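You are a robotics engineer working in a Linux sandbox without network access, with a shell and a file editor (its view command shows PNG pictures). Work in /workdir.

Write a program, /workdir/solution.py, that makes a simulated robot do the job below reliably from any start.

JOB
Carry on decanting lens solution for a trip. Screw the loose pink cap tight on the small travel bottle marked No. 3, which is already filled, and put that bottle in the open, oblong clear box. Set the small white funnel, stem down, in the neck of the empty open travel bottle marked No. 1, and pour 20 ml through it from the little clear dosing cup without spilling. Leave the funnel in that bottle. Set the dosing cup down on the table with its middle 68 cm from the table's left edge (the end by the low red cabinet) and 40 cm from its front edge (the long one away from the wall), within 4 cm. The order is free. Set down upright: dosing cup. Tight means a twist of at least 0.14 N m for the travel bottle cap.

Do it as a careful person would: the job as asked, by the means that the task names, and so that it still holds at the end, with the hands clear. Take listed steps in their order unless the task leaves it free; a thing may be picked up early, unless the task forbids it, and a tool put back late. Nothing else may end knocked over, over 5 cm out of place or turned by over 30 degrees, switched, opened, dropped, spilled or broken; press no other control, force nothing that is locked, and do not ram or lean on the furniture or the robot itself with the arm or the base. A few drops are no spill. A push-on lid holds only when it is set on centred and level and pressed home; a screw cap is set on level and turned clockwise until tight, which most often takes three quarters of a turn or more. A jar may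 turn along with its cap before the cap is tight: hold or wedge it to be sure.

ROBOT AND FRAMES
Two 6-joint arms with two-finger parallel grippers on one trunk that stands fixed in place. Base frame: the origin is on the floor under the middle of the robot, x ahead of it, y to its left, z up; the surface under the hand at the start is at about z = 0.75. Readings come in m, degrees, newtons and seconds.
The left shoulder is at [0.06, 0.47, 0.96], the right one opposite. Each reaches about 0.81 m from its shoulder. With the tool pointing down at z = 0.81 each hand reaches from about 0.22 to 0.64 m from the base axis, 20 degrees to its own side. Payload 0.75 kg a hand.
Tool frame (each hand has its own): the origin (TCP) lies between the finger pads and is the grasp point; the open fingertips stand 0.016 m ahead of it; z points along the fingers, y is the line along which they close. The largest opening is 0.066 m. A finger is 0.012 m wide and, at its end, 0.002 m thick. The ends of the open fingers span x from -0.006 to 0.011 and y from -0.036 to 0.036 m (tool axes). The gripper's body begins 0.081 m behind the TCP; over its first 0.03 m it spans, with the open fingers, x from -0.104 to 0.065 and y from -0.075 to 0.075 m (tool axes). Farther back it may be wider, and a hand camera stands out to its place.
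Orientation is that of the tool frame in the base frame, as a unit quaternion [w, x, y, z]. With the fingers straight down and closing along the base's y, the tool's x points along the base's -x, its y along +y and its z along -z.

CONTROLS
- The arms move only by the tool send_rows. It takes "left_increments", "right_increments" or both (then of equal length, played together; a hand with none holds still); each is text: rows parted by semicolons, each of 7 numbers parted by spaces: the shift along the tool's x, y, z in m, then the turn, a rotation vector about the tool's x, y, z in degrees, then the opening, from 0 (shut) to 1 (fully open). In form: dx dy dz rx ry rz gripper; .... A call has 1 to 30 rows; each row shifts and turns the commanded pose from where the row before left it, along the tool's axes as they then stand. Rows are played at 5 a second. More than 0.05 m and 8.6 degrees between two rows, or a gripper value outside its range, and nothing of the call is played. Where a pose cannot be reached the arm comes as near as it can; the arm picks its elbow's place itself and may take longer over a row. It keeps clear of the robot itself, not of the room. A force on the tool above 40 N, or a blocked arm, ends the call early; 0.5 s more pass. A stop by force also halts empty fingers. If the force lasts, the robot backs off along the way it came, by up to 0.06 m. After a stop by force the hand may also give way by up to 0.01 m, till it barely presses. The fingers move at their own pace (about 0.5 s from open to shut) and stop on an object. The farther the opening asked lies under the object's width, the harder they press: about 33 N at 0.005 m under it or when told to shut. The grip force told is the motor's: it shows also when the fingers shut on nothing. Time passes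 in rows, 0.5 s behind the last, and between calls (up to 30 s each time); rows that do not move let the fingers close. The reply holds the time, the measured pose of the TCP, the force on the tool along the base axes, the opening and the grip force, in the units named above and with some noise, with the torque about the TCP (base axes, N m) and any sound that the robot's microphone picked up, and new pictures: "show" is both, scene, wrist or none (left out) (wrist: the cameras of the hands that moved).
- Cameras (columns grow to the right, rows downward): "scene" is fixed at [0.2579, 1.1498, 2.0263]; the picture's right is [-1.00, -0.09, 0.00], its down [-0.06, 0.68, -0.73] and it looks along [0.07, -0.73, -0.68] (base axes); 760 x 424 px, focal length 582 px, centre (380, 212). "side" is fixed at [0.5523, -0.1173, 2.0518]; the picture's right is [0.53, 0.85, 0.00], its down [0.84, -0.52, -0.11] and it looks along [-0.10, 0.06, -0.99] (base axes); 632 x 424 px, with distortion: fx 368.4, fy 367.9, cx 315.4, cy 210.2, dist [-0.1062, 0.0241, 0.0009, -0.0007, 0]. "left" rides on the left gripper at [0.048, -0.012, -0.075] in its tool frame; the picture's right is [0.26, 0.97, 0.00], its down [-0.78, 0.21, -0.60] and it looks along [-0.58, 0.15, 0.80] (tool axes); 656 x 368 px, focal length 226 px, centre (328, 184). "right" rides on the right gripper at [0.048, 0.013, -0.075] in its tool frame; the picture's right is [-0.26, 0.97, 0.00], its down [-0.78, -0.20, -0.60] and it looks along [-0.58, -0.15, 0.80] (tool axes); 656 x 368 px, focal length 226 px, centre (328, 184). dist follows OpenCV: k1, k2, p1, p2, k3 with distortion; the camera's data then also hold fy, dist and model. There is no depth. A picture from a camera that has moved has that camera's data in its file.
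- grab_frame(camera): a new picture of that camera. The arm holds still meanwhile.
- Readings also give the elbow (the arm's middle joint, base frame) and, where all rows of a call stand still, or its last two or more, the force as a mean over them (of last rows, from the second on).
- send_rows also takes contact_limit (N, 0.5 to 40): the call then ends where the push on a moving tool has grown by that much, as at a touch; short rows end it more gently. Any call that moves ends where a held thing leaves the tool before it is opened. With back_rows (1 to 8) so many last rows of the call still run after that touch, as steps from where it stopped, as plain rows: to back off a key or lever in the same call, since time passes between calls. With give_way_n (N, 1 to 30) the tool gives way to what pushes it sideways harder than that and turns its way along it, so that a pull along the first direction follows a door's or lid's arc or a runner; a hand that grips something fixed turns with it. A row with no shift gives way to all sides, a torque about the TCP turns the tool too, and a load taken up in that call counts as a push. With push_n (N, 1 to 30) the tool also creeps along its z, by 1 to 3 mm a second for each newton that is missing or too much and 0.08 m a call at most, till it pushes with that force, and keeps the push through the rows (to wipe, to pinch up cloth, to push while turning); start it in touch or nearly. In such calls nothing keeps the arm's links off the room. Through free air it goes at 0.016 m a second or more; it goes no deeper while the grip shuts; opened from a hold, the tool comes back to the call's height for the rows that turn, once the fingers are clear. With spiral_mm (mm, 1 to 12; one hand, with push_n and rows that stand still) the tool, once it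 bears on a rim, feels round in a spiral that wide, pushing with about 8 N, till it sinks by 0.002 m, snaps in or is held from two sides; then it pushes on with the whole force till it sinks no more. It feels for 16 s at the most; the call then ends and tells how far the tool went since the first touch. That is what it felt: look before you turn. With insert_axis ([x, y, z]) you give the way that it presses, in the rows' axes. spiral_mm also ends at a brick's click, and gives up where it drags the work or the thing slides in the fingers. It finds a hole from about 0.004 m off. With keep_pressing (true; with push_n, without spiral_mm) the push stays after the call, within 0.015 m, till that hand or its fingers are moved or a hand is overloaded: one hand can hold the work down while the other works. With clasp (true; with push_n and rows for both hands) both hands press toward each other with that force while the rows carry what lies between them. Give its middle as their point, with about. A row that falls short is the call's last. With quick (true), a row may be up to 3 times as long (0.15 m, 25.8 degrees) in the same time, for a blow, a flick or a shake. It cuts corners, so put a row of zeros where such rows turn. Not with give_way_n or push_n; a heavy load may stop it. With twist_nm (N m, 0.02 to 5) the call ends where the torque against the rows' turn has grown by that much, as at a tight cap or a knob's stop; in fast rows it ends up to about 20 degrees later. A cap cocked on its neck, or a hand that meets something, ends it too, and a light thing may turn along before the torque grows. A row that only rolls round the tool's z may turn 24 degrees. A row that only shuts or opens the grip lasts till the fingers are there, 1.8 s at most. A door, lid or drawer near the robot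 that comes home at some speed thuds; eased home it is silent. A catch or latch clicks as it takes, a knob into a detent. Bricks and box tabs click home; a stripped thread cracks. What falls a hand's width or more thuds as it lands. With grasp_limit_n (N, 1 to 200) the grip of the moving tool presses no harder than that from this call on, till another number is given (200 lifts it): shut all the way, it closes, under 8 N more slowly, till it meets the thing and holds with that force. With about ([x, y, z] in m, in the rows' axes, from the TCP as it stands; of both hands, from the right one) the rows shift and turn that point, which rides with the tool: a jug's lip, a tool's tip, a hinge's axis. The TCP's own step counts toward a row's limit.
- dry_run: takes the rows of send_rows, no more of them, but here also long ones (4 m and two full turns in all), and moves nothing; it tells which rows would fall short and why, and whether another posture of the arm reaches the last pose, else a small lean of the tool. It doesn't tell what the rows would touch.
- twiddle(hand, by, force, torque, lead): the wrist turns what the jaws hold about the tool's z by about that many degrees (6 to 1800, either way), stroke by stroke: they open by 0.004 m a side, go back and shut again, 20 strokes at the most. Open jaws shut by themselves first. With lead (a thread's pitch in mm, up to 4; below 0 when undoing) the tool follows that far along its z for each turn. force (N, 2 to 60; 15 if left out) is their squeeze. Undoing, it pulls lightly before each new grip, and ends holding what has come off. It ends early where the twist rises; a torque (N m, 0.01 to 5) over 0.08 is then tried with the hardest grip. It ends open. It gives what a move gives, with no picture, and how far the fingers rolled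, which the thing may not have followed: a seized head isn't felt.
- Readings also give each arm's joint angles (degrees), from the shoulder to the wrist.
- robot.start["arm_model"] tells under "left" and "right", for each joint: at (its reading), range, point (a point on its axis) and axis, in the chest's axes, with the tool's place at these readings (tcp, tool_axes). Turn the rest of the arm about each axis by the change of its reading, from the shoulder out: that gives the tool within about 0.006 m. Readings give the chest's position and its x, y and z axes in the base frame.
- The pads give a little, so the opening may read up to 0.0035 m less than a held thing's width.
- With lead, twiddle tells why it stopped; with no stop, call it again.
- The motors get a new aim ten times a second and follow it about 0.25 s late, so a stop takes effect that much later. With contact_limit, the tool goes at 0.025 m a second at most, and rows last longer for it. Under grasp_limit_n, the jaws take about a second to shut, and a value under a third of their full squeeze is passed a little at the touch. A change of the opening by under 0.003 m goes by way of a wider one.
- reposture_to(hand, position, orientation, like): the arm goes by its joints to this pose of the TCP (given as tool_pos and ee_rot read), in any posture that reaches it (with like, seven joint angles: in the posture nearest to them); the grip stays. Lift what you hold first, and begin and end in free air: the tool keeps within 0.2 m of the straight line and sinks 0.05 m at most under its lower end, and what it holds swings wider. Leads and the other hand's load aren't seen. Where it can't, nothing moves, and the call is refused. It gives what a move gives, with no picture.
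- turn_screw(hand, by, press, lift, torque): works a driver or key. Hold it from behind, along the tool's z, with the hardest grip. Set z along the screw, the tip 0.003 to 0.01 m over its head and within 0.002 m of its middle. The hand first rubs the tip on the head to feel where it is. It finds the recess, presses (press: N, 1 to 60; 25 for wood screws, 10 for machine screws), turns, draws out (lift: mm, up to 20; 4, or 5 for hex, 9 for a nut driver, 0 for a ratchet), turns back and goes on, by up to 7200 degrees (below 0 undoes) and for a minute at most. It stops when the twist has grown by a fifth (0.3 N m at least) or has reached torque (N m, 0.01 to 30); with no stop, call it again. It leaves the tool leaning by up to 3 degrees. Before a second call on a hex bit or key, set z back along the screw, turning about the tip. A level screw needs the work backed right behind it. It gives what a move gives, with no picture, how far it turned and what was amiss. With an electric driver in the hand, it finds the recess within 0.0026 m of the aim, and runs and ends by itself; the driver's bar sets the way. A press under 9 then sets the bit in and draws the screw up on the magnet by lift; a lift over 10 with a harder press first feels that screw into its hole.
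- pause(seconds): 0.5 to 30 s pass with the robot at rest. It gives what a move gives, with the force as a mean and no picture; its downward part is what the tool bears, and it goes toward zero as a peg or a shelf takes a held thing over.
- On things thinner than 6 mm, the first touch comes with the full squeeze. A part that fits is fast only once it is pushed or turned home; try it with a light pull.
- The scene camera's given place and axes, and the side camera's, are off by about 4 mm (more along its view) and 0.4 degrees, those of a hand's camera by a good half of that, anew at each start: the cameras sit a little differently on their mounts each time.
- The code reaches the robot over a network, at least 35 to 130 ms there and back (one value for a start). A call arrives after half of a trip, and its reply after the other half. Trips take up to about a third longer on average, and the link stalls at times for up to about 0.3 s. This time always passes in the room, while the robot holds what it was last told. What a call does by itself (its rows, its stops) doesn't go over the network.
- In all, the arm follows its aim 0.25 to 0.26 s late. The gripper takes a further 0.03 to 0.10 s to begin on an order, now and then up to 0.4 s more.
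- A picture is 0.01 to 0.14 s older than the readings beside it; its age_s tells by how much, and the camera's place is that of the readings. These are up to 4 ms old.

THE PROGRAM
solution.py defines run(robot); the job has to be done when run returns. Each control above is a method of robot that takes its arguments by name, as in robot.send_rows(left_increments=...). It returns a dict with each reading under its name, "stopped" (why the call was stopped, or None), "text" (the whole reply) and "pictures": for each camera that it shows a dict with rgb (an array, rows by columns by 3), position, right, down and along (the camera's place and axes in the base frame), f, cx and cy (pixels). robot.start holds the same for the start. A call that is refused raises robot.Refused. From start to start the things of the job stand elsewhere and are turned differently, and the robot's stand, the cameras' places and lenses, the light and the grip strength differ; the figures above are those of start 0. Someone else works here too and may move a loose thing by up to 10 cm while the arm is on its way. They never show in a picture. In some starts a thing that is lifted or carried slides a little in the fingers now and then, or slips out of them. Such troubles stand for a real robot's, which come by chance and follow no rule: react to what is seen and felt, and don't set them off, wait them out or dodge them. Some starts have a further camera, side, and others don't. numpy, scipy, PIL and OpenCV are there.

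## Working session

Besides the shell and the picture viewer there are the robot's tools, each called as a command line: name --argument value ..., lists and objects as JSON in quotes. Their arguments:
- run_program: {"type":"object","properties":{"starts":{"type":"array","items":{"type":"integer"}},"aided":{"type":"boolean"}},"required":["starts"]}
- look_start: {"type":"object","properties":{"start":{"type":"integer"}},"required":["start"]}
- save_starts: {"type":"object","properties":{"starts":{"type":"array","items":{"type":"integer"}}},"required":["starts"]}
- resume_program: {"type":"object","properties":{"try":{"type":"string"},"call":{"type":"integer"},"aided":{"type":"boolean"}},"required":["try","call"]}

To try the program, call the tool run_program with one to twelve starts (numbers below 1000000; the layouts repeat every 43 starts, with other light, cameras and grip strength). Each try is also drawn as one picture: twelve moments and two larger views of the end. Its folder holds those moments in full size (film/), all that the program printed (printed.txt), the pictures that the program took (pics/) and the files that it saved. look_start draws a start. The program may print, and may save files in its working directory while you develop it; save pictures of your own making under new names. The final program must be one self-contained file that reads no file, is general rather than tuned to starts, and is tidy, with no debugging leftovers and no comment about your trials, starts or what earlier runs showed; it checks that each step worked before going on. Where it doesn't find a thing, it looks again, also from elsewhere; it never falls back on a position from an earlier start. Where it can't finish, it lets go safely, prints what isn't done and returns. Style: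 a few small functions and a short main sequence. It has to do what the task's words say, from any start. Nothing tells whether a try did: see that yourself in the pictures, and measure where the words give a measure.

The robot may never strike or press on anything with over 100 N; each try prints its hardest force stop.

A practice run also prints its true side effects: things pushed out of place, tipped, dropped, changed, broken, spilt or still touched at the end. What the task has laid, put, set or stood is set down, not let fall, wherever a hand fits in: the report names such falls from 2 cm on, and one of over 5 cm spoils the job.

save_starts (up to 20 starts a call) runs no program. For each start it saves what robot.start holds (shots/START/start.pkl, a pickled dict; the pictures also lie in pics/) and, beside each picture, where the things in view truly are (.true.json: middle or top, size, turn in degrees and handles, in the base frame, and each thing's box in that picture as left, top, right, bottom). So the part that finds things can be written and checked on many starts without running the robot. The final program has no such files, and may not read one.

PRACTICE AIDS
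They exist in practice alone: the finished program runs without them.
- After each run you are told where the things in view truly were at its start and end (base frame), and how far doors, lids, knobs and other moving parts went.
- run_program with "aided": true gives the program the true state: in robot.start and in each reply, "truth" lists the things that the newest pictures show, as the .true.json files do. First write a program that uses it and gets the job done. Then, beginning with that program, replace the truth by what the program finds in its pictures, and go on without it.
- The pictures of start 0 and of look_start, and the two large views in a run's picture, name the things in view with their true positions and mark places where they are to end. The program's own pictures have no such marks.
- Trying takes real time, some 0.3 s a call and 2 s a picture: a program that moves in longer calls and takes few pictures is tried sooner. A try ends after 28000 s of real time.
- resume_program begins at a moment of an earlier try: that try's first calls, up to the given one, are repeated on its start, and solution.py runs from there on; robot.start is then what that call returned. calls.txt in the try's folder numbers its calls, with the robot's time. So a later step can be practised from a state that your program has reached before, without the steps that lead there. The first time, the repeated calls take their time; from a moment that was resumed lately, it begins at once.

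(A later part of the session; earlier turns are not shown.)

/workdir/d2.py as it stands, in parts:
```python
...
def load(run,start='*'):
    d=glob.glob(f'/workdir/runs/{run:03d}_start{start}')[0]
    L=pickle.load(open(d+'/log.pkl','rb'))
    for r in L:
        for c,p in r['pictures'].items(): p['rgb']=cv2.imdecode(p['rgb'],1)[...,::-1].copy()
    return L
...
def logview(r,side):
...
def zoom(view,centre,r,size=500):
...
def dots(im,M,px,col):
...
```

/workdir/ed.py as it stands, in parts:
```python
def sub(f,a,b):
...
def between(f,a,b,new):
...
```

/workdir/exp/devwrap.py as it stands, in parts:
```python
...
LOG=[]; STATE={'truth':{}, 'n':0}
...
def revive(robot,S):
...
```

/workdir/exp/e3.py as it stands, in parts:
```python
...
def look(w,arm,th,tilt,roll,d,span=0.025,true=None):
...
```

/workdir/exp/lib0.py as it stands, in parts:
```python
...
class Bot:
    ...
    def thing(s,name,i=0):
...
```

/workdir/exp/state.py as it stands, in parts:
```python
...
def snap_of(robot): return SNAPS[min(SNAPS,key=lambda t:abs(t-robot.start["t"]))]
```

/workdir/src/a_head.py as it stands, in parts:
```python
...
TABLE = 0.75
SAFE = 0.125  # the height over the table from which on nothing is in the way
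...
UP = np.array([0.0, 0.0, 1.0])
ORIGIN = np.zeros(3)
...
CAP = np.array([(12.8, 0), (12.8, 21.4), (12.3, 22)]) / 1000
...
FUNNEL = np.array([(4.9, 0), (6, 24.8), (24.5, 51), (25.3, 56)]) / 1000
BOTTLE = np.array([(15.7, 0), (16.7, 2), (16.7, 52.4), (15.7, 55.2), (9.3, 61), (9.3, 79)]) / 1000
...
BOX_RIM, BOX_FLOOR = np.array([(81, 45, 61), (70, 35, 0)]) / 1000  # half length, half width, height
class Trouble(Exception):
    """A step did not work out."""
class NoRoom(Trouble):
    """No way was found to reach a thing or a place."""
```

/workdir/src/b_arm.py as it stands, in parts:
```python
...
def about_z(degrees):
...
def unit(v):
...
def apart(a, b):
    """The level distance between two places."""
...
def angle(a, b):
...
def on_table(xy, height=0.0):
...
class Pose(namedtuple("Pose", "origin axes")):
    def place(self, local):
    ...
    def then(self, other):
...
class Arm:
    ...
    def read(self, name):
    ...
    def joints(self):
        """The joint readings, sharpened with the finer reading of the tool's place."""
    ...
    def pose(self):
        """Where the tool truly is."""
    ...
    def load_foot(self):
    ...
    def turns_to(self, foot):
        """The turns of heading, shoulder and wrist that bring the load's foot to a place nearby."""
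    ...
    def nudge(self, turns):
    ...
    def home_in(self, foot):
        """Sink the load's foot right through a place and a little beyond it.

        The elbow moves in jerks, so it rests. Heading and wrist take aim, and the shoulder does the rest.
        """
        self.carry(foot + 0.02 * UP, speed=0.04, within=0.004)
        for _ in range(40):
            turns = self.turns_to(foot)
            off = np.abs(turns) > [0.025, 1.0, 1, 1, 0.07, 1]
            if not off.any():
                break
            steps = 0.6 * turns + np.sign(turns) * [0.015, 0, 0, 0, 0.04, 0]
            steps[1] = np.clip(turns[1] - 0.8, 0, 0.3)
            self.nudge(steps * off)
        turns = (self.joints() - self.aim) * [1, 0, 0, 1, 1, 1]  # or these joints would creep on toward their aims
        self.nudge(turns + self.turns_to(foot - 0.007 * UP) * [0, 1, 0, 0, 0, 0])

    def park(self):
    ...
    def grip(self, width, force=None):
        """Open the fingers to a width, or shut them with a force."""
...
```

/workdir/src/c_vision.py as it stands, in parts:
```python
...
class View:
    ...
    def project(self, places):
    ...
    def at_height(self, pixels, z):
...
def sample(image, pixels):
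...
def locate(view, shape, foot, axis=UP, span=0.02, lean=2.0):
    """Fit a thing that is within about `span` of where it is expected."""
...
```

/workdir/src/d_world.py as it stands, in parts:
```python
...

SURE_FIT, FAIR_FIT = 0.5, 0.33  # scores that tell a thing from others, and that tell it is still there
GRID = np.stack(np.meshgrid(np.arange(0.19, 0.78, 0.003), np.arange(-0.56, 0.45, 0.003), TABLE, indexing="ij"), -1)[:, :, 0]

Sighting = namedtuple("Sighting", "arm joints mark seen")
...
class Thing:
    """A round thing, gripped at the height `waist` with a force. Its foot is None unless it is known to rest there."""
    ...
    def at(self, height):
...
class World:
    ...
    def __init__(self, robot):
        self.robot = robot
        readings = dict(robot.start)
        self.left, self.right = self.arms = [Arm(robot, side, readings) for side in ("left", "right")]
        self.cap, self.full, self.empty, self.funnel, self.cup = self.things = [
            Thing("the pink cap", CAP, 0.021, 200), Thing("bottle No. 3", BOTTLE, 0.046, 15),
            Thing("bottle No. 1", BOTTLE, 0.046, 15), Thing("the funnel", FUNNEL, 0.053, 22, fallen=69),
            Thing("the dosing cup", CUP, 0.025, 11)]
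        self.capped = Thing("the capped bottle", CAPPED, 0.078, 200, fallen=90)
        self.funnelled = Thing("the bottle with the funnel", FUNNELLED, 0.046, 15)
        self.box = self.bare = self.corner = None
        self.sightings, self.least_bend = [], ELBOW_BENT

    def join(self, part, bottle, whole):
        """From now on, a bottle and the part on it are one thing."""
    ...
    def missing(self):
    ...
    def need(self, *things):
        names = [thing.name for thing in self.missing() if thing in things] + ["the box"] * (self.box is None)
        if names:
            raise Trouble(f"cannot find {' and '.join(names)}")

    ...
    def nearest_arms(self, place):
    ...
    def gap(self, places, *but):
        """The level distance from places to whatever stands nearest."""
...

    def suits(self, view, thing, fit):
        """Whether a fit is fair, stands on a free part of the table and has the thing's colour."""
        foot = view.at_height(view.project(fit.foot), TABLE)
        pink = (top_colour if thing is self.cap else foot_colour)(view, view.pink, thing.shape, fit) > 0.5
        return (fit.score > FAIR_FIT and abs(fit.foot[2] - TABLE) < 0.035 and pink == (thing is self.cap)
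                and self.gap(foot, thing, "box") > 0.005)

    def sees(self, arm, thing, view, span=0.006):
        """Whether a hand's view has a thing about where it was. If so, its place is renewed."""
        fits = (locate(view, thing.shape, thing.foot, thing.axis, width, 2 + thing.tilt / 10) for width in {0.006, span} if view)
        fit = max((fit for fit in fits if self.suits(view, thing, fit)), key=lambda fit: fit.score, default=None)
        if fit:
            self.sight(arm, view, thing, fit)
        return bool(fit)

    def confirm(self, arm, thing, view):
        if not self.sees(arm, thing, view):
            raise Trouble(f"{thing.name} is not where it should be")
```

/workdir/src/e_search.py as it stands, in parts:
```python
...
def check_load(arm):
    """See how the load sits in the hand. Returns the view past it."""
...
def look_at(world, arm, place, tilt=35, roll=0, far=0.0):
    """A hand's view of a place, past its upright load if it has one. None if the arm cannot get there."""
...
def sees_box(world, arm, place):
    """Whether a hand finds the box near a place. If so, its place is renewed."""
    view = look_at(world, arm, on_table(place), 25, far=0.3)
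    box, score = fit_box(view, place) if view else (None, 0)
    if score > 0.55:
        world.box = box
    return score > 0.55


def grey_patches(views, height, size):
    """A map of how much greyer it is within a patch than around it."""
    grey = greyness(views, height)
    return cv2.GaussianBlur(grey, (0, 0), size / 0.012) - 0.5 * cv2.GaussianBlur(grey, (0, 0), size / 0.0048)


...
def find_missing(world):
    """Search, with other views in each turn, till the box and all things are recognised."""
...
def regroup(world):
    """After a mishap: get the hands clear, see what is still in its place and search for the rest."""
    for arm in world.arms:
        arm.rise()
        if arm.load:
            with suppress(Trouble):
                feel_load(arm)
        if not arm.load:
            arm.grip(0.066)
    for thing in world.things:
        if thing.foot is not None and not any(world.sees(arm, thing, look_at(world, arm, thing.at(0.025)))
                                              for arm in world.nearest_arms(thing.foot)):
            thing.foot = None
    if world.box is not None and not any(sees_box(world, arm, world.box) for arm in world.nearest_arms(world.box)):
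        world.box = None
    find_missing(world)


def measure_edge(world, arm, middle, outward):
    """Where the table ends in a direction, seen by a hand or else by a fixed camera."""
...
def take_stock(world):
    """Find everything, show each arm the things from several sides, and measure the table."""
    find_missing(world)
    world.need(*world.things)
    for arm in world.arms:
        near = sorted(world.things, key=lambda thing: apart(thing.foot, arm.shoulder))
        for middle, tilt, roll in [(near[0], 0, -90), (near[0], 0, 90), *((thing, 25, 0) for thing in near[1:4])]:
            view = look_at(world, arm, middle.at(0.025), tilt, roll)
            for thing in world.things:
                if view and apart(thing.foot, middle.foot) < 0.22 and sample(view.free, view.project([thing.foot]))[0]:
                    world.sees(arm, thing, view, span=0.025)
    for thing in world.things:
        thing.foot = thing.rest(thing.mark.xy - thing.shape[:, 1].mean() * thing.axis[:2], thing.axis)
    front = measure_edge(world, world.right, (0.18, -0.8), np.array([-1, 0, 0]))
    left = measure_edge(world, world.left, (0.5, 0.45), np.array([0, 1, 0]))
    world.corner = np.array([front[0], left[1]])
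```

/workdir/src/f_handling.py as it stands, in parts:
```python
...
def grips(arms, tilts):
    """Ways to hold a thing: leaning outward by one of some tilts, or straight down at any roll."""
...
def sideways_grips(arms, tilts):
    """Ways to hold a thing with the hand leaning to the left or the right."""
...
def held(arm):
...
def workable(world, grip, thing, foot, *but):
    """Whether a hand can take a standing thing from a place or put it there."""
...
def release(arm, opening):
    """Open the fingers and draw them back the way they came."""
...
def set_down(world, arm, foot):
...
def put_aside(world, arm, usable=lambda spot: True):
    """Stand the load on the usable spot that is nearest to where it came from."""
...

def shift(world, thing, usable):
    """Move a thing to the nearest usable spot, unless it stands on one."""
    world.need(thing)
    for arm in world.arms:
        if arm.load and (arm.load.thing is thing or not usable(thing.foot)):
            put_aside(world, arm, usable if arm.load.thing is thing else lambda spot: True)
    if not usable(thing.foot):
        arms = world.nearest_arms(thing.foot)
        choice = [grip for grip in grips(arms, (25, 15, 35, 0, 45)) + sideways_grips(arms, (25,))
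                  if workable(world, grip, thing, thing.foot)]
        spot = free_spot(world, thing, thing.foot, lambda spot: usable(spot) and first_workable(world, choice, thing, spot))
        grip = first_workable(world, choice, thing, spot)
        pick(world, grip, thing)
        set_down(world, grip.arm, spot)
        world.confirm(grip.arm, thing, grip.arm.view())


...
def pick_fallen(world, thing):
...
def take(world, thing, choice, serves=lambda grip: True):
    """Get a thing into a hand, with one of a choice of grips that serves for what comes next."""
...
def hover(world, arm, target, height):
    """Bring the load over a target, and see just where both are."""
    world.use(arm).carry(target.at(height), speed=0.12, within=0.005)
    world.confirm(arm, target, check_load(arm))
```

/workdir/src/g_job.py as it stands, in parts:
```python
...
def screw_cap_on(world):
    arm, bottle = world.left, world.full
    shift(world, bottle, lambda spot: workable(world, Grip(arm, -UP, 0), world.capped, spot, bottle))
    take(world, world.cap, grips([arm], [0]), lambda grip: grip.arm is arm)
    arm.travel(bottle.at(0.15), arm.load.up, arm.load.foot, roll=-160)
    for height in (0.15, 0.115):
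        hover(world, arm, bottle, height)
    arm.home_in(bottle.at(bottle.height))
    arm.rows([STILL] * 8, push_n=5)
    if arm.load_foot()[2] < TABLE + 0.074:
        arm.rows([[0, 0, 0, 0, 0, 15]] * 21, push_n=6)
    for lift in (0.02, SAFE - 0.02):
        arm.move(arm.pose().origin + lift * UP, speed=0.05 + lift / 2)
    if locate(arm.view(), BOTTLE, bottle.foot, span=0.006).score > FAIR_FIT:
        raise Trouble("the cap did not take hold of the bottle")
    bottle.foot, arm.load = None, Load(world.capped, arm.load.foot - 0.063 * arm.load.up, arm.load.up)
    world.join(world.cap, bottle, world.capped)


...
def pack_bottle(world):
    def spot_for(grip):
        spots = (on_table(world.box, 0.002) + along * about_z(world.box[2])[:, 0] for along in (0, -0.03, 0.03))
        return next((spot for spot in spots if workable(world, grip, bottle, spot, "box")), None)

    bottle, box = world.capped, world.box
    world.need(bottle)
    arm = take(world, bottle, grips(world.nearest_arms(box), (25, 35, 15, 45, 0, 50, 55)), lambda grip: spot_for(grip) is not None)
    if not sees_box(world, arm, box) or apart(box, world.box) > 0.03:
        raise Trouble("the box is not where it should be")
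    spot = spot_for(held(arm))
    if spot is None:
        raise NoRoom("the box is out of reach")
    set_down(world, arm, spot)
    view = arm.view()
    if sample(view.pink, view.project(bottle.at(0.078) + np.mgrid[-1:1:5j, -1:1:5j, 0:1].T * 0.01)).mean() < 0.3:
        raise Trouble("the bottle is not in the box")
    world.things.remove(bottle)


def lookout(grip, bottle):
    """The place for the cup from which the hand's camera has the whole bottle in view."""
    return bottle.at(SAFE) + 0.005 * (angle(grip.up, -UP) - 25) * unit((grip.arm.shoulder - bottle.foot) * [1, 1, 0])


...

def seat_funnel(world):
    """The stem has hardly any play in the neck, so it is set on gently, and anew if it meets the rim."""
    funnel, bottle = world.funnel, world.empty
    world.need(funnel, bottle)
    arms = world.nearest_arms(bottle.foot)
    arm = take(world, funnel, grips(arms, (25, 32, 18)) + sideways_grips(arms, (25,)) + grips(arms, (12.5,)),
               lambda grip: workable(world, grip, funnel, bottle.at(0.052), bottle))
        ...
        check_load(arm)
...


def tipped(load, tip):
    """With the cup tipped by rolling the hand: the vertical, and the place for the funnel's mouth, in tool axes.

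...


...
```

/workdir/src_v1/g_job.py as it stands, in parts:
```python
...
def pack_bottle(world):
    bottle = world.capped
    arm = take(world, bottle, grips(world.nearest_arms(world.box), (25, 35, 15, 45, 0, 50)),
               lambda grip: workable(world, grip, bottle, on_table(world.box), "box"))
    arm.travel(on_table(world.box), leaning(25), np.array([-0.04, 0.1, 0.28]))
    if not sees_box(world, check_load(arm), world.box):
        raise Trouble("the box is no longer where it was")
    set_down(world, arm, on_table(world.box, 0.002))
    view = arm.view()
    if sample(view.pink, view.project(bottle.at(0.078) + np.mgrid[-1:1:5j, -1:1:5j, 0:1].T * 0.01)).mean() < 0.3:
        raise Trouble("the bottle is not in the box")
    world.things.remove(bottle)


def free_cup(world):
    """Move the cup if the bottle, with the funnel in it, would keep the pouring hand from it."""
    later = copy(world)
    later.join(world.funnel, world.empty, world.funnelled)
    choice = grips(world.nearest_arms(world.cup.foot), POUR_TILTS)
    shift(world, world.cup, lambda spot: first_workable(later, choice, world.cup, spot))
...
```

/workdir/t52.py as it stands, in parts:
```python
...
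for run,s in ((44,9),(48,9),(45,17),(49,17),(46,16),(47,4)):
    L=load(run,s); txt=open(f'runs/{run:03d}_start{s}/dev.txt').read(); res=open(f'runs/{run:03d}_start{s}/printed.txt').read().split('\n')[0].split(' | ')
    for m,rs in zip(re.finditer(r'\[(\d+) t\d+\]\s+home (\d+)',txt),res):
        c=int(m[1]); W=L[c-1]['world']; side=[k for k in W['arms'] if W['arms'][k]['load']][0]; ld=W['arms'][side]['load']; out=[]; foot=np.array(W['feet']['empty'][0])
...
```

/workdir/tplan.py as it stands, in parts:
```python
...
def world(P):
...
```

```bash
cd /workdir; cp -r src src_bak8; cat > /tmp/e1.py <<'E'
from ed import *
W,S,H,J='src/d_world.py','src/e_search.py','src/f_handling.py','src/g_job.py'
sub(W,'''SURE_FIT, FAIR_FIT = 0.5, 0.33  # scores that tell a thing from others, and that tell it is still there
''','''SURE_FIT, FAIR_FIT = 0.5, 0.33  # scores that tell a thing from others, and that tell it is still there
FAINT_FIT = 0.24  # the same for a bottle that is seen from right above, past a load
''')
sub(W,'''Thing("the pink cap", CAP, 0.021, 200), Thing("bottle No. 3", BOTTLE, 0.046, 15),
            Thing("bottle No. 1", BOTTLE, 0.046, 15), Thing("the funnel", FUNNEL, 0.053, 22, fallen=69),''',
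'''Thing("the pink cap", CAP, 0.021, 200), Thing("bottle No. 3", BOTTLE, 0.046, 15),
            Thing("bottle No. 1", BOTTLE, 0.046, 15, fallen=90), Thing("the funnel", FUNNEL, 0.053, 22, fallen=69),''')
sub(W,'''        names = [thing.name for thing in self.missing() if thing in things] + ["the box"] * (self.box is None)
''','''        names = [thing.name for thing in self.missing() if thing in things]
''')
between(W,'    def suits(self','    def confirm(self','''    def suits(self, view, thing, fit):
        """Whether a fit stands on a free part of the table and has the thing's colour."""
        foot = view.at_height(view.project(fit.foot), TABLE)
        pink = (top_colour if thing is self.cap else foot_colour)(view, view.pink, thing.shape, fit) > 0.5
        return abs(fit.foot[2] - TABLE) < 0.035 and pink == (thing is self.cap) and self.gap(foot, thing, "box") > 0.005

    def sees(self, arm, thing, view, span=0.006, least=FAIR_FIT):
        """Whether a hand's view has a thing about where it was. If so, its place is renewed."""
        fits = (locate(view, thing.shape, thing.foot, thing.axis, width, 2 + thing.tilt / 10) for width in {0.006, span} if view)
        fit = max((fit for fit in fits if fit.score > least and self.suits(view, thing, fit)),
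                  key=lambda fit: fit.score, default=None)
        if fit:
            self.sight(arm, view, thing, fit)
        return bool(fit)

''')
sub(W,'''    def confirm(self, arm, thing, view):
        if not self.sees(arm, thing, view):''','''    def confirm(self, arm, thing, view, least=FAIR_FIT):
        if not self.sees(arm, thing, view, least=least):''')
sub(S,'''    """Whether a hand finds the box near a place. If so, its place is renewed."""
    view = look_at(world, arm, on_table(place), 25, far=0.3)
''','''    """Whether a free hand finds the box near a place. If so, its place is renewed."""
    view = None if arm.load else look_at(world, arm, on_table(place), 25, far=0.3)
''')
sub(S,'''def grey_patches(''','''def check_box(world):
    """Look at the box anew. It counts as lost only if both hands were free to look."""
    if world.box is not None and not any(sees_box(world, arm, world.box) for arm in world.nearest_arms(world.box)):
        world.box = world.box if world.left.load or world.right.load else None
    if world.box is None:
        raise Trouble("cannot find the box")


def grey_patches(''')
sub(S,'''    if world.box is not None and not any(sees_box(world, arm, world.box) for arm in world.nearest_arms(world.box)):
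        world.box = None
    find_missing(world)
''','''    with suppress(Trouble):
        check_box(world)
    find_missing(world)
''')
sub(S,'''    front = measure_edge(''','''    check_box(world)
    front = measure_edge(''')
sub(H,'''    for arm in world.arms:
        if arm.load and arm.load.thing is not thing:
            put_aside(world, arm)
    if thing.foot is not None and thing.tilt:
        pick_fallen(world, thing)
''','''    for fallen in [other for other in world.things if other.foot is not None and other.tilt]:
        empty_hands(world)
        pick_fallen(world, fallen)
    empty_hands(world, but=thing)
''')
sub(H,'''def shift(world''','''def empty_hands(world, but=None):
    for arm in world.arms:
        if arm.load and arm.load.thing is not but:
            put_aside(world, arm)


def shift(world''')
sub(H,'''    world.confirm(arm, target, check_load(arm))''','''    world.confirm(arm, target, check_load(arm), FAINT_FIT)''')
sub(J,'span=0.006).score > FAIR_FIT:','span=0.006).score > FAINT_FIT:')
between(J,'    bottle, box = world.capped, world.box','def lookout(','''    bottle = world.capped
    world.need(bottle)
    check_box(world)
    arm = take(world, bottle, grips(world.nearest_arms(world.box), (25, 35, 15, 45, 0, 50, 55)),
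               lambda grip: spot_for(grip) is not None)
    spot = spot_for(held(arm))
    if spot is None:
        raise NoRoom("the box is out of reach")
    set_down(world, arm, spot)
    view = arm.view()
    pink = sample(view.pink, view.project(bottle.at(0.078) + np.mgrid[-1:1:5j, -1:1:5j, 0:1].T * 0.01)).mean()
    check_box(world)
    if pink < 0.3 or np.any(np.abs((spot - world.box) @ about_z(world.box[2]))[:2] > BOX_FLOOR[:2]):
        raise Trouble("the bottle is not in the box")
    world.things.remove(bottle)


''')
between(J,'def seat_funnel(','def tipped(','''def find_neck(world, arm, bottle):
    """Bring the funnel's stem into the neck. It has hardly any play there, so it is set on gently, and anew if need be.

    The camera tells the neck's direction better than its distance, which follows from the height at which the rim is met.
    """
    rim = None
    for inward, aside in ((7, 0), (7, 0), (12, 0), (2, 0), (7, 6), (7, -6), (17, 0), (-3, 0)):
        hover(world, arm, bottle, 0.1)
        sight = bottle.at(bottle.height) - arm.pose().then(arm.camera).origin
        bottle.foot += sight / sight[2] * (rim - bottle.at(bottle.height)[2]) if rim else 0
        across = unit(arm.pose().axes[:, 0] * [1, 1, 0])
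        arm.home_in(bottle.at(0.0785) + (inward * across + aside * np.cross(UP, across)) / 1e4)
        check_load(arm)
        rim = arm.load_foot()[2]
        if apart(arm.load_foot(), bottle.foot) > 0.007:
            break
        if rim < bottle.at(0.076)[2]:
            return
    raise Trouble("the funnel's stem does not find the neck")


def seat_funnel(world):
    funnel, bottle = world.funnel, world.empty
    world.need(funnel, bottle)
    arms = world.nearest_arms(bottle.foot)
    arm = take(world, funnel, grips(arms, (25, 32, 18)) + sideways_grips(arms, (25,)) + grips(arms, (12.5,)),
               lambda grip: angle(grip.up, -UP) > 10 and workable(world, grip, funnel, bottle.at(0.052), bottle))
    hover(world, arm, bottle, SAFE)
    find_neck(world, arm, bottle)
    for height in (0.062, 0.053):
        arm.nudge(arm.turns_to(bottle.at(height)))
    world.join(funnel, bottle, world.funnelled)
    release(arm, funnel.opening)
    world.confirm(arm, world.funnelled, arm.view())


''')
sub(J,'''    for arm in world.arms:
        if arm.load:
            put_aside(world, arm)
    for arm in world.arms:
        arm.park()''','''    empty_hands(world)
    for arm in world.arms:
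        arm.park()''')
sub('src/b_arm.py','foot - 0.007 * UP','foot - 0.0065 * UP')
E
python3 /tmp/e1.py; cat ed.py; cat > exp/e19.py <<'E'
def run(robot):
    w=revive(robot,snap_of(robot)); arm=[a for a in w.arms if a.load][0]; bottle=w.empty; out=[]; rim=None
    for aside,side in [(0.7,0)]*10:
        try:
            hover(w,arm,bottle,0.1); x=unit(arm.pose().axes[:,0]*[1,1,0]); n=len(LOG)
            sight = bottle.at(bottle.height) - arm.pose().then(arm.camera).origin
            bottle.foot += sight / sight[2] * (rim - bottle.at(bottle.height)[2]) if rim else 0
            arm.home_in(bottle.at(0.0785)+1e-3*(aside*x+side*np.cross(UP,x))); check_load(arm); d=arm.load_foot()-bottle.foot
            out.append('%s%s z%.0f r%.1f n%d'%('L' if rim else '','IN' if d[2]<0.076 else '--',d[2]*1e3,d@x*1e3,len(LOG)-n))
            if d[2]>0.076: rim=arm.load_foot()[2]
            if apart(d,ORIGIN)>0.007: break
        except Trouble as e: out.append(str(e)); break
    print(' | '.join(out))
E
python3 build.py common hooks state e19
```

```text
def sub(f,a,b):
    f=f if '/' in f or f.endswith('.py') and not f[1]=='_' else 'src/'+f
    s=open(f).read(); assert s.count(a)==1,(f,a,s.count(a)); open(f,'w').write(s.replace(a,b))
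def between(f,a,b,new):
    f=f if '/' in f else 'src/'+f; s=open(f).read(); i=s.index(a); j=s.index(b,i+1) if b else len(s); open(f,'w').write(s[:i]+new+s[j:])
1631 lines
```

resume_program --try "038_start17" --call 178 --aided true

```text
start 17: the program ran to its end; ended at 725 s after 266 calls; force stops 0; side effects: funnel is still touched; picture: runs/051_start17/film.png
truly, at the start (base frame, m): travel bottle middle [0.492, 0.195, 0.79], turned 52.0 degrees; travel box middle [0.596, 0.114, 0.78], turned -85.0 degrees; small funnel middle [0.271, 0.168, 0.778], turned 138.0 degrees; travel bottle middle [0.438, 0.004, 0.79], turned 44.0 degrees; dosing cup middle [0.485, -0.305, 0.771], turned 146.0 degrees; table top [0.615, 0.03, 0.75], turned -90.0 degrees; travel bottle cap middle [0.33, 0.24, 0.761], turned -90.0 degrees
truly, at the end (base frame, m): travel bottle middle [0.601, 0.116, 0.794], turned -30.0 degrees; travel box middle [0.596, 0.114, 0.78], turned -85.0 degrees; small funnel middle [0.432, 0.006, 0.857], turned 132.0 degrees; travel bottle middle [0.433, 0.006, 0.79], turned 43.0 degrees; dosing cup middle [0.485, -0.305, 0.771], turned 146.0 degrees; table top [0.615, 0.03, 0.75], turned -90.0 degrees; travel bottle cap middle [0.601, 0.116, 0.827], turned -2.0 degrees; microfibre cloth middle [0.543, -0.542, 0.753], its own corners [[0.454, -0.46, 0.753], [0.461, -0.626, 0.753], [0.627, -0.622, 0.753], [0.621, -0.456, 0.753]], 100% lying open; travel bottle cap middle [0.83, 0.08, 0.761], turned -90.0 degrees; lid middle [0.83, -0.1, 0.768], turned -90.0 degrees
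-- z82 r-1.2 n43 | L-- z79 r0.7 n24 | L-- z79 r0.2 n6 | LIN z74 r2.6 n32 | LIN z74 r1.7 n18 | L-- z80 r-0.6 n15 | L-- z79 r-2.6 n43 | L-- z79 r0.6 n12 | L-- z79 r1.7 n23 | L-- z79 r1.2 n19
```

resume_program --try "039_start4" --call 353 --aided true

```text
start 4: the program ran to its end; ended at 961 s after 167 calls; force stops 0; side effects: funnel is still touched; funnel does not stay where it was left; picture: runs/052_start4/film.png
truly, at the start (base frame, m): travel bottle middle [0.421, 0.036, 0.79], turned -6.0 degrees; travel box middle [0.611, 0.094, 0.78], turned -60.0 degrees; small funnel middle [0.342, 0.0, 0.778], turned -30.0 degrees; travel bottle middle [0.289, 0.073, 0.79], turned 78.0 degrees; dosing cup middle [0.381, -0.372, 0.771], turned -173.0 degrees; table top [0.565, -0.02, 0.75], turned -90.0 degrees; travel bottle cap middle [0.28, 0.19, 0.761], turned -90.0 degrees
truly, at the end (base frame, m): travel bottle middle [0.4, 0.115, 0.79], turned -2.0 degrees; travel box middle [0.611, 0.094, 0.78], turned -60.0 degrees; small funnel middle [0.29, 0.075, 0.851], turned -87.0 degrees; travel bottle middle [0.291, 0.075, 0.79], turned 78.0 degrees; dosing cup middle [0.381, -0.372, 0.771], turned -173.0 degrees; table top [0.565, -0.02, 0.75], turned -90.0 degrees; travel bottle cap middle [0.28, 0.19, 0.761], turned -90.0 degrees
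-- z80 r-0.5 n24 | LIN z70 r1.5 n17 | L-- z76 r0.6 n39 | L-- z82 r-1.3 n7 | LIN z72 r0.7 n24 | LIN z71 r1.0 n16 | LIN z73 r-8.4 n17
```

resume_program --try "041_start16" --call 337 --aided true

```text
start 16: the program ran to its end; ended at 1001 s after 227 calls; force stops 0; side effects: funnel is still touched; picture: runs/053_start16/film.png
truly, at the start (base frame, m): travel bottle middle [0.48, 0.147, 0.79], turned 92.0 degrees; travel box middle [0.661, -0.143, 0.78], turned 99.0 degrees; small funnel middle [0.226, -0.092, 0.778], turned 44.0 degrees; travel bottle middle [0.453, -0.138, 0.79], turned -43.0 degrees; dosing cup middle [0.51, -0.268, 0.771], turned 53.0 degrees; table top [0.615, -0.12, 0.75], turned -90.0 degrees; travel bottle cap middle [0.33, 0.09, 0.761], turned -90.0 degrees
truly, at the end (base frame, m): travel bottle middle [0.663, -0.146, 0.794], turned -47.0 degrees; travel box middle [0.658, -0.144, 0.78], turned 101.0 degrees; small funnel middle [0.448, -0.14, 0.85], turned -14.0 degrees; travel bottle middle [0.448, -0.139, 0.79], turned -42.0 degrees; dosing cup middle [0.51, -0.268, 0.771], turned 53.0 degrees; table top [0.615, -0.12, 0.75], turned -90.0 degrees; travel bottle cap middle [0.663, -0.146, 0.827], turned -45.0 degrees; travel bottle cap middle [0.83, -0.07, 0.761], turned -90.0 degrees; lid middle [0.83, -0.25, 0.768], turned -90.0 degrees
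IN z74 r2.2 n19 | -- z78 r1.0 n30 | LIN z74 r1.6 n10 | L-- z79 r0.5 n21 | LIN z71 r3.0 n15 | LIN z73 r1.5 n26 | LIN z70 r3.2 n21 | L-- z79 r3.0 n10 | LIN z75 r1.9 n27 | LIN z71 r2.0 n17
```

```bash
cd /workdir; sed -i 's/^for run,s in .*/for run,s in eval(sys.argv[1]):/' t52.py; python3 t52.py "((51,17),(52,4),(53,16))" | head -40; cat > t48.py <<'E'
from d2 import *
import re
ims=[]
for run,s in eval(sys.argv[1]):
    L=load(run,s); txt=open(f'runs/{run:03d}_start{s}/dev.txt').read()
    row=[]
    for m in list(re.finditer(r'\[(\d+) t\d+\]\s+home',txt))[:10]:
        c=int(m[1])+1; r=L[c]; side=list(r['pictures'])[0]; a,v=logview(r,side); W=L[c-1]['world']; ld=W['arms'][side]['load']
        tip=a.pose().place(ld[1]); neck=np.array(W['feet']['empty'][0])+0.079*UP; t=np.linspace(0,6.28,12)[:,None]; ring=np.hstack([np.cos(t),np.sin(t),0*t])
        im,M=zoom(v,v.project(neck[None])[0],24,320); dots(im,M,v.project(neck+0.0093*ring),(0,255,0)); dots(im,M,v.project(tip+0.0049*ring),(0,0,255))
        cv2.putText(im,f'{run}_{s} {side[0]} z{(tip[2]-neck[2])*1e3:.0f}',(3,14),0,0.5,(255,255,255),1); row.append(im)
    row+=[np.zeros_like(row[0])]*(10-len(row)); ims+=[np.hstack(row[:5]),np.hstack(row[5:])]
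cv2.imwrite('o.jpg',np.vstack(ims),[1,92])
E
python3 t48.py "((51,17),)"
```

```text
51 foot-1.5 z82.1 lag-0.91 | z82.1 lag-0.90 r 0.1 s 0.6 | z82.0 lag 0.07 r-0.3 s 0.4 -- z82 r-1.2 n43
51 foot 1.5 z83.7 lag-0.72 | z83.4 lag-0.73 r 0.7 s-0.1 | z78.8 lag-0.03 r 1.1 s 0.6 L-- z79 r0.7 n24
51 foot 1.2 z89.6 lag-0.64 | z87.8 lag-0.53 r 0.6 s-0.3 | z79.2 lag 0.22 r 0.4 s-0.5 L-- z79 r0.2 n6
51 foot 1.3 z84.9 lag-0.85 | z84.9 lag-0.85 r 0.9 s-0.2 | z74.5 lag-0.51 r 1.9 s-0.2 LIN z74 r2.6 n32
51 foot 1.3 z87.0 lag-0.66 | z86.8 lag-0.68 r 0.8 s 0.1 | z74.8 lag-0.33 r 1.0 s-0.0 LIN z74 r1.7 n18
51 foot 1.3 z91.7 lag-0.42 | z87.9 lag-0.47 r 0.4 s-0.2 | z79.6 lag 0.28 r-0.4 s-0.2 L-- z80 r-0.6 n15
51 foot 1.9 z85.8 lag-1.06 | z85.6 lag-1.08 r 0.4 s-0.6 | z79.1 lag-0.35 r 1.1 s-0.9 L-- z79 r-2.6 n43
51 foot 2.3 z85.3 lag-0.58 | z84.2 lag-0.73 r 0.7 s-0.1 | z78.8 lag-0.01 r 0.6 s-0.2 L-- z79 r0.6 n12
51 foot 1.9 z86.3 lag-0.94 | z86.1 lag-0.99 r 0.5 s-0.0 | z79.0 lag-0.16 r 1.6 s-0.1 L-- z79 r1.7 n23
51 foot 1.9 z85.9 lag-0.84 | z84.3 lag-0.80 r 0.7 s 0.2 | z79.0 lag-0.06 r 1.4 s 1.0 L-- z79 r1.2 n19
52 foot-0.9 z84.4 lag-0.79 | z84.2 lag-0.80 r 0.4 s-0.0 | z80.6 lag 0.08 r 0.3 s 0.0 -- z80 r-0.5 n24
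52 foot 0.5 z88.1 lag-0.24 | z86.7 lag-0.36 r 0.4 s-0.1 | z70.6 lag-0.48 r 0.4 s-0.1 LIN z70 r1.5 n17
52 foot 0.5 z81.7 lag-0.91 | z81.4 lag-0.96 r 0.6 s-0.2 | z76.8 lag-0.44 r 0.9 s-0.4 L-- z76 r0.6 n39
52 foot-2.1 z89.7 lag-0.32 | z84.8 lag-0.47 r 0.5 s-0.1 | z82.3 lag 0.55 r 0.1 s-0.1 L-- z82 r-1.3 n7
52 foot 1.1 z85.1 lag-0.46 | z84.9 lag-0.48 r 0.5 s 0.3 | z72.8 lag-0.36 r 0.8 s-0.2 LIN z72 r0.7 n24
52 foot 1.1 z89.7 lag-0.30 | z86.8 lag-0.27 r 0.7 s 0.1 | z72.0 lag-0.23 r 0.7 s 0.1 LIN z71 r1.0 n16
52 foot 1.1 z88.4 lag-0.28 | z88.2 lag-0.30 r 0.4 s 0.2 | z74.2 lag-0.06 r 0.1 s 0.1 LIN z73 r-8.4 n17
53 foot 0.5 z85.3 lag-0.51 | z85.0 lag-0.52 r 0.8 s 0.2 | z73.8 lag-0.24 r 0.8 s-0.3 IN z74 r2.2 n19
53 foot 0.6 z82.7 lag-0.63 | z82.4 lag-0.64 r 0.7 s-0.1 | z78.0 lag 0.10 r 1.0 s-0.1 -- z78 r1.0 n30
53 foot-0.5 z86.4 lag-0.47 | z86.2 lag-0.47 r 0.5 s-0.0 | z74.2 lag-0.15 r 0.5 s-0.4 LIN z74 r1.6 n10
53 foot-0.5 z83.2 lag-0.48 | z83.3 lag-0.54 r 0.8 s 0.2 | z79.1 lag 0.35 r 0.6 s 0.5 L-- z79 r0.5 n21
53 foot-0.5 z91.3 lag-0.12 | z86.8 lag-0.32 r 0.8 s-0.1 | z71.5 lag-0.25 r 1.6 s-0.4 LIN z71 r3.0 n15
53 foot-0.5 z85.3 lag-0.51 | z85.1 lag-0.51 r 0.6 s-0.1 | z73.9 lag-0.24 r 0.5 s-0.4 LIN z73 r1.5 n26
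53 foot-0.5 z84.4 lag-0.40 | z84.2 lag-0.42 r 0.4 s-0.2 | z70.9 lag-0.44 r 1.9 s-0.1 LIN z70 r3.2 n21
53 foot-0.5 z86.4 lag-0.48 | z86.0 lag-0.49 r 0.5 s 0.1 | z76.9 lag 0.16 r 1.3 s-0.8 L-- z79 r3.0 n10
53 foot-0.6 z85.3 lag-0.58 | z85.1 lag-0.59 r 0.5 s 0.1 | z75.2 lag-0.14 r 0.6 s 1.3 LIN z75 r1.9 n27
53 foot-0.6 z86.2 lag-0.21 | z86.0 lag-0.21 r 0.6 s 0.1 | z71.7 lag-0.19 r 0.4 s 0.6 LIN z71 r2.0 n17
```

View /workdir/o.jpg

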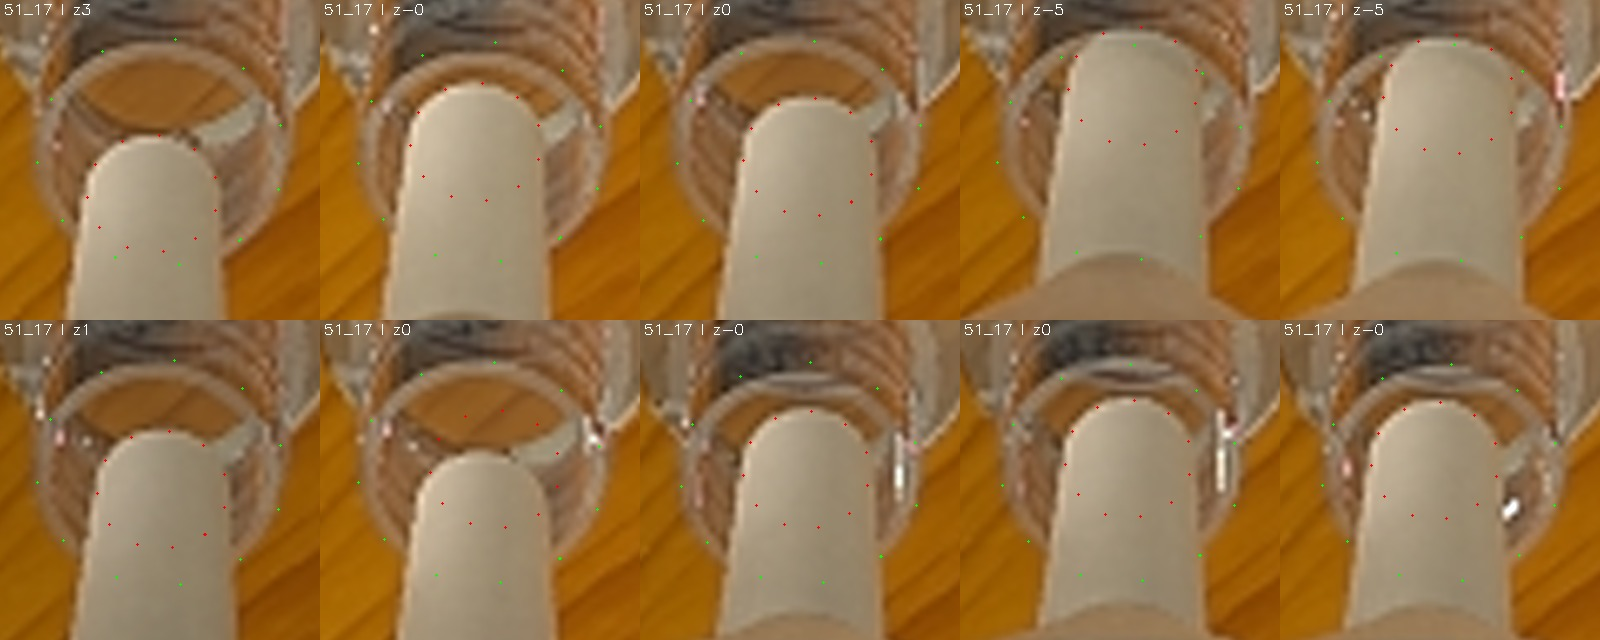

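```bash
cd /workdir; python3 t48.py "((52,4),)"; tail -5 runs/052_start4/dev.txt | cut -c1-170
```

```text
[147 t938]   load r funnel 0.62 foot [20.5  0.6 51. ] up [ 0.  1. -0.] gap 0.0451 true tilt 1 err [2 0 0] z 72 
[150 t941]   load r funnel 0.79 foot [21.6  0.7 49.8] up [-0.  -0.9  0. ] gap 0.0451 true tilt 1 err [ 1 -1  1] z 102 
[150 t941]   sees r b1 True [0.59] moved [ 0.3  0.6 -1.8] err (array([1, 1]), 0)
[166 t960]   home 16 calls, miss [-0.2 -0.5 -4.3] aimed [1.  1.9 9.7]
[167 t961]   load r funnel 0.58 foot [12.2 -1.  53.5] up [-1.6  9.8  0.5] gap 0.0449 true tilt 8 err [2 1 0] z 74 
```

View /workdir/o.jpg

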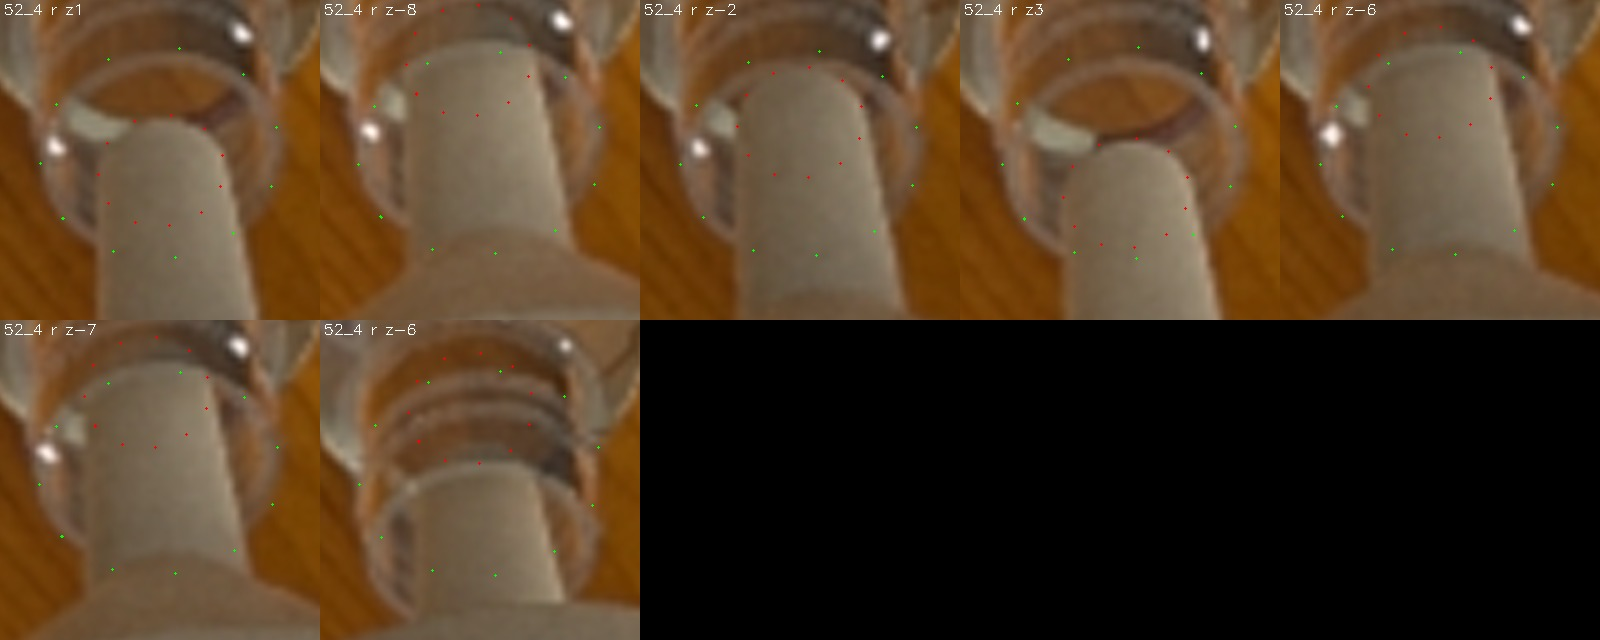

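```bash
cd /workdir; cat > /tmp/e2.py <<'E'
from ed import *
between('src/b_arm.py','        turns = (self.joints() - self.aim) * [1, 0, 0, 1, 1, 1]','    def park(','''        turns = self.joints() - self.aim  # or the other joints would creep on toward their aims
        turns[1:3] = max(turns[1] - 0.4, 0) + self.turns_to(foot - 0.0055 * UP)[1], 0
        self.nudge(turns)

''')
between('src/g_job.py','    rim = None\n','    raise Trouble("the funnel\'s stem','''    rim = 0
    for inward, aside in np.array([(8, 0), (10, 0), (10, 0), (15, 0), (5, 0), (10, 6), (10, -6), (20, 0), (0, 0)]) / 1e4:
        hover(world, arm, bottle, 0.1)
        sight = bottle.at(bottle.height) - arm.pose().then(arm.camera).origin
        bottle.foot += sight / sight[2] * (rim - bottle.at(bottle.height)[2]) if rim else 0
        across = unit(arm.pose().axes[:, 0] * [1, 1, 0])
        arm.home_in(bottle.at(0.0785) + inward * across + aside * np.cross(UP, across))
        check_load(arm)
        tip = arm.load_foot()
        if apart(tip, bottle.foot) > 0.007:
            break
        if tip[2] < bottle.at(0.077 if rim else 0.076)[2]:
            return
        rim = max(rim, tip[2])
''')
E
python3 /tmp/e2.py; cat > exp/e19.py <<'E'
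def run(robot):
    w=revive(robot,snap_of(robot)); arm=[a for a in w.arms if a.load][0]; bottle=w.empty; out=[]; rim=0
    out.append('%s %s'%(arm.read('finger_gap'),arm.read('finger_force'))); arm.grip(0,200); out.append('%s %s'%(arm.read('finger_gap'),arm.read('finger_force')))
    for aside,side in [(1,0),(-1.5,0),(3.5,0)]*4:
        try:
            hover(w,arm,bottle,0.1); x=unit(arm.pose().axes[:,0]*[1,1,0]); n=len(LOG); up=arm.load.up
            sight = bottle.at(bottle.height) - arm.pose().then(arm.camera).origin
            bottle.foot += sight / sight[2] * (rim - bottle.at(bottle.height)[2]) if rim else 0
            arm.home_in(bottle.at(0.0785)+1e-3*(aside*x+side*np.cross(UP,x))); check_load(arm); d=arm.load_foot()-bottle.foot
            out.append('%.1f%s z%.0f r%.1f sw%.0f'%(aside,'IN' if d[2]<0.077 else '--',d[2]*1e3,d@x*1e3,angle(up,arm.load.up)))
            if d[2]>0.076: rim=max(rim,arm.load_foot()[2])
            if apart(d,ORIGIN)>0.007: break
        except Trouble as e: out.append(str(e)); break
    print(' | '.join(out))
E
python3 build.py common hooks state e19
```

```text
1634 lines
```

resume_program --try "039_start4" --call 353 --aided true

```text
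start 4: the program ran to its end; ended at 1133 s after 331 calls; force stops 0; side effects: funnel is still touched; picture: runs/054_start4/film.png
truly, at the start (base frame, m): travel bottle middle [0.421, 0.036, 0.79], turned -6.0 degrees; travel box middle [0.611, 0.094, 0.78], turned -60.0 degrees; small funnel middle [0.342, 0.0, 0.778], turned -30.0 degrees; travel bottle middle [0.289, 0.073, 0.79], turned 78.0 degrees; dosing cup middle [0.381, -0.372, 0.771], turned -173.0 degrees; table top [0.565, -0.02, 0.75], turned -90.0 degrees; travel bottle cap middle [0.28, 0.19, 0.761], turned -90.0 degrees
truly, at the end (base frame, m): travel bottle middle [0.4, 0.115, 0.79], turned -2.0 degrees; travel box middle [0.611, 0.094, 0.78], turned -60.0 degrees; small funnel middle [0.288, 0.07, 0.858], turned -87.0 degrees; travel bottle middle [0.29, 0.073, 0.79], turned 79.0 degrees; dosing cup middle [0.381, -0.372, 0.771], turned -173.0 degrees; table top [0.565, -0.02, 0.75], turned -90.0 degrees; travel bottle cap middle [0.28, 0.19, 0.761], turned -90.0 degrees
0.0451 16.9 | 0.0445 27.9 | 1.0IN z74 r1.6 sw1 | -1.5-- z81 r-2.8 sw0 | 3.5-- z79 r2.6 sw0 | 1.0IN z74 r1.3 sw0 | -1.5-- z79 r-2.7 sw0 | 3.5-- z79 r3.1 sw0 | 1.0IN z73 r1.1 sw1 | -1.5-- z79 r-2.8 sw0 | 3.5-- z79 r2.4 sw0 | 1.0-- z79 r1.0 sw0 | -1.5-- z79 r-2.5 sw0 | 3.5-- z79 r2.9 sw0
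```

resume_program --try "041_start16" --call 337 --aided true

```text
start 16: the program ran to its end; ended at 1132 s after 365 calls; force stops 0; side effects: funnel is still touched; picture: runs/055_start16/film.png
truly, at the start (base frame, m): travel bottle middle [0.48, 0.147, 0.79], turned 92.0 degrees; travel box middle [0.661, -0.143, 0.78], turned 99.0 degrees; small funnel middle [0.226, -0.092, 0.778], turned 44.0 degrees; travel bottle middle [0.453, -0.138, 0.79], turned -43.0 degrees; dosing cup middle [0.51, -0.268, 0.771], turned 53.0 degrees; table top [0.615, -0.12, 0.75], turned -90.0 degrees; travel bottle cap middle [0.33, 0.09, 0.761], turned -90.0 degrees
truly, at the end (base frame, m): travel bottle middle [0.663, -0.146, 0.794], turned -47.0 degrees; travel box middle [0.658, -0.144, 0.78], turned 101.0 degrees; small funnel middle [0.451, -0.14, 0.857], turned -6.0 degrees; travel bottle middle [0.453, -0.137, 0.789], turned -43.0 degrees; dosing cup middle [0.51, -0.268, 0.771], turned 53.0 degrees; table top [0.615, -0.12, 0.75], turned -90.0 degrees; travel bottle cap middle [0.663, -0.146, 0.827], turned -45.0 degrees; travel bottle cap middle [0.83, -0.07, 0.761], turned -90.0 degrees; lid middle [0.83, -0.25, 0.768], turned -90.0 degrees
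0.0458 18.6 | 0.0451 30.9 | 1.0-- z78 r1.0 sw0 | -1.5-- z79 r-2.0 sw0 | 3.5-- z79 r4.5 sw0 | 1.0-- z79 r1.0 sw0 | -1.5-- z79 r-1.9 sw0 | 3.5-- z79 r4.2 sw0 | 1.0-- z79 r0.4 sw0 | -1.5-- z79 r-2.0 sw0 | 3.5-- z79 r3.1 sw0 | 1.0-- z79 r-0.0 sw0 | -1.5-- z79 r-2.1 sw0 | 3.5-- z79 r2.6 sw0
```

```bash
cd /workdir; python3 t52.py "((55,16),)" | head -12; python3 t48.py "((55,16),(53,16))"; python3 -c "
import cv2; i=cv2.imread('/workdir/o.jpg'); cv2.imwrite('/workdir/o.jpg',cv2.resize(i,None,fx=0.8,fy=0.8))"
```

```text
55 foot 0.6 z84.1 lag-0.39 | z84.0 lag-0.40 r 1.0 s-0.2 | z77.9 lag 0.19 r 1.0 s-0.1 0.0458 18.6
55 foot-0.7 z86.0 lag-0.57 | z85.8 lag-0.58 r-1.7 s 0.0 | z79.3 lag 0.33 r-1.7 s-0.2 0.0451 30.9
55 foot-0.5 z80.2 lag-0.73 | z80.2 lag-0.73 r 5.0 s 0.4 | z78.7 lag 0.32 r 4.5 s 0.3 1.0-- z78 r1.0 sw0
55 foot-0.5 z88.2 lag-0.33 | z84.8 lag-0.44 r 0.8 s-0.1 | z78.8 lag 0.32 r 1.1 s 1.3 -1.5-- z79 r-2.0 s
55 foot-0.5 z83.9 lag-0.81 | z83.9 lag-0.81 r-1.2 s 0.4 | z78.9 lag 0.14 r-1.5 s 0.9 3.5-- z79 r4.5 sw0
55 foot-0.5 z88.2 lag-0.30 | z85.0 lag-0.36 r 3.3 s-0.0 | z78.5 lag 0.30 r 4.1 s 0.4 1.0-- z79 r1.0 sw0
55 foot-0.5 z85.2 lag-0.69 | z85.3 lag-0.67 r 0.6 s 0.1 | z78.8 lag 0.27 r 0.5 s 0.6 -1.5-- z79 r-1.9 s
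55 foot-0.5 z84.5 lag-0.74 | z84.6 lag-0.73 r-1.4 s-0.0 | z78.9 lag 0.29 r-2.1 s 0.3 3.5-- z79 r4.2 sw0
55 foot-0.5 z83.8 lag-0.54 | z83.5 lag-0.55 r 3.3 s-0.2 | z78.6 lag 0.26 r 3.1 s-0.0 1.0-- z79 r0.4 sw0
55 foot-0.5 z83.3 lag-0.60 | z83.4 lag-0.63 r 0.8 s 0.1 | z78.7 lag 0.24 r-0.3 s 0.4 -1.5-- z79 r-2.0 s
55 foot-0.5 z82.7 lag-0.77 | z82.5 lag-0.79 r-1.7 s 0.2 | z78.7 lag 0.26 r-1.9 s 0.2 3.5-- z79 r3.1 sw0
55 foot-0.5 z85.0 lag-0.45 | z84.6 lag-0.54 r 3.4 s-0.0 | z78.6 lag 0.24 r 2.3 s 0.1 1.0-- z79 r-0.0 sw
```

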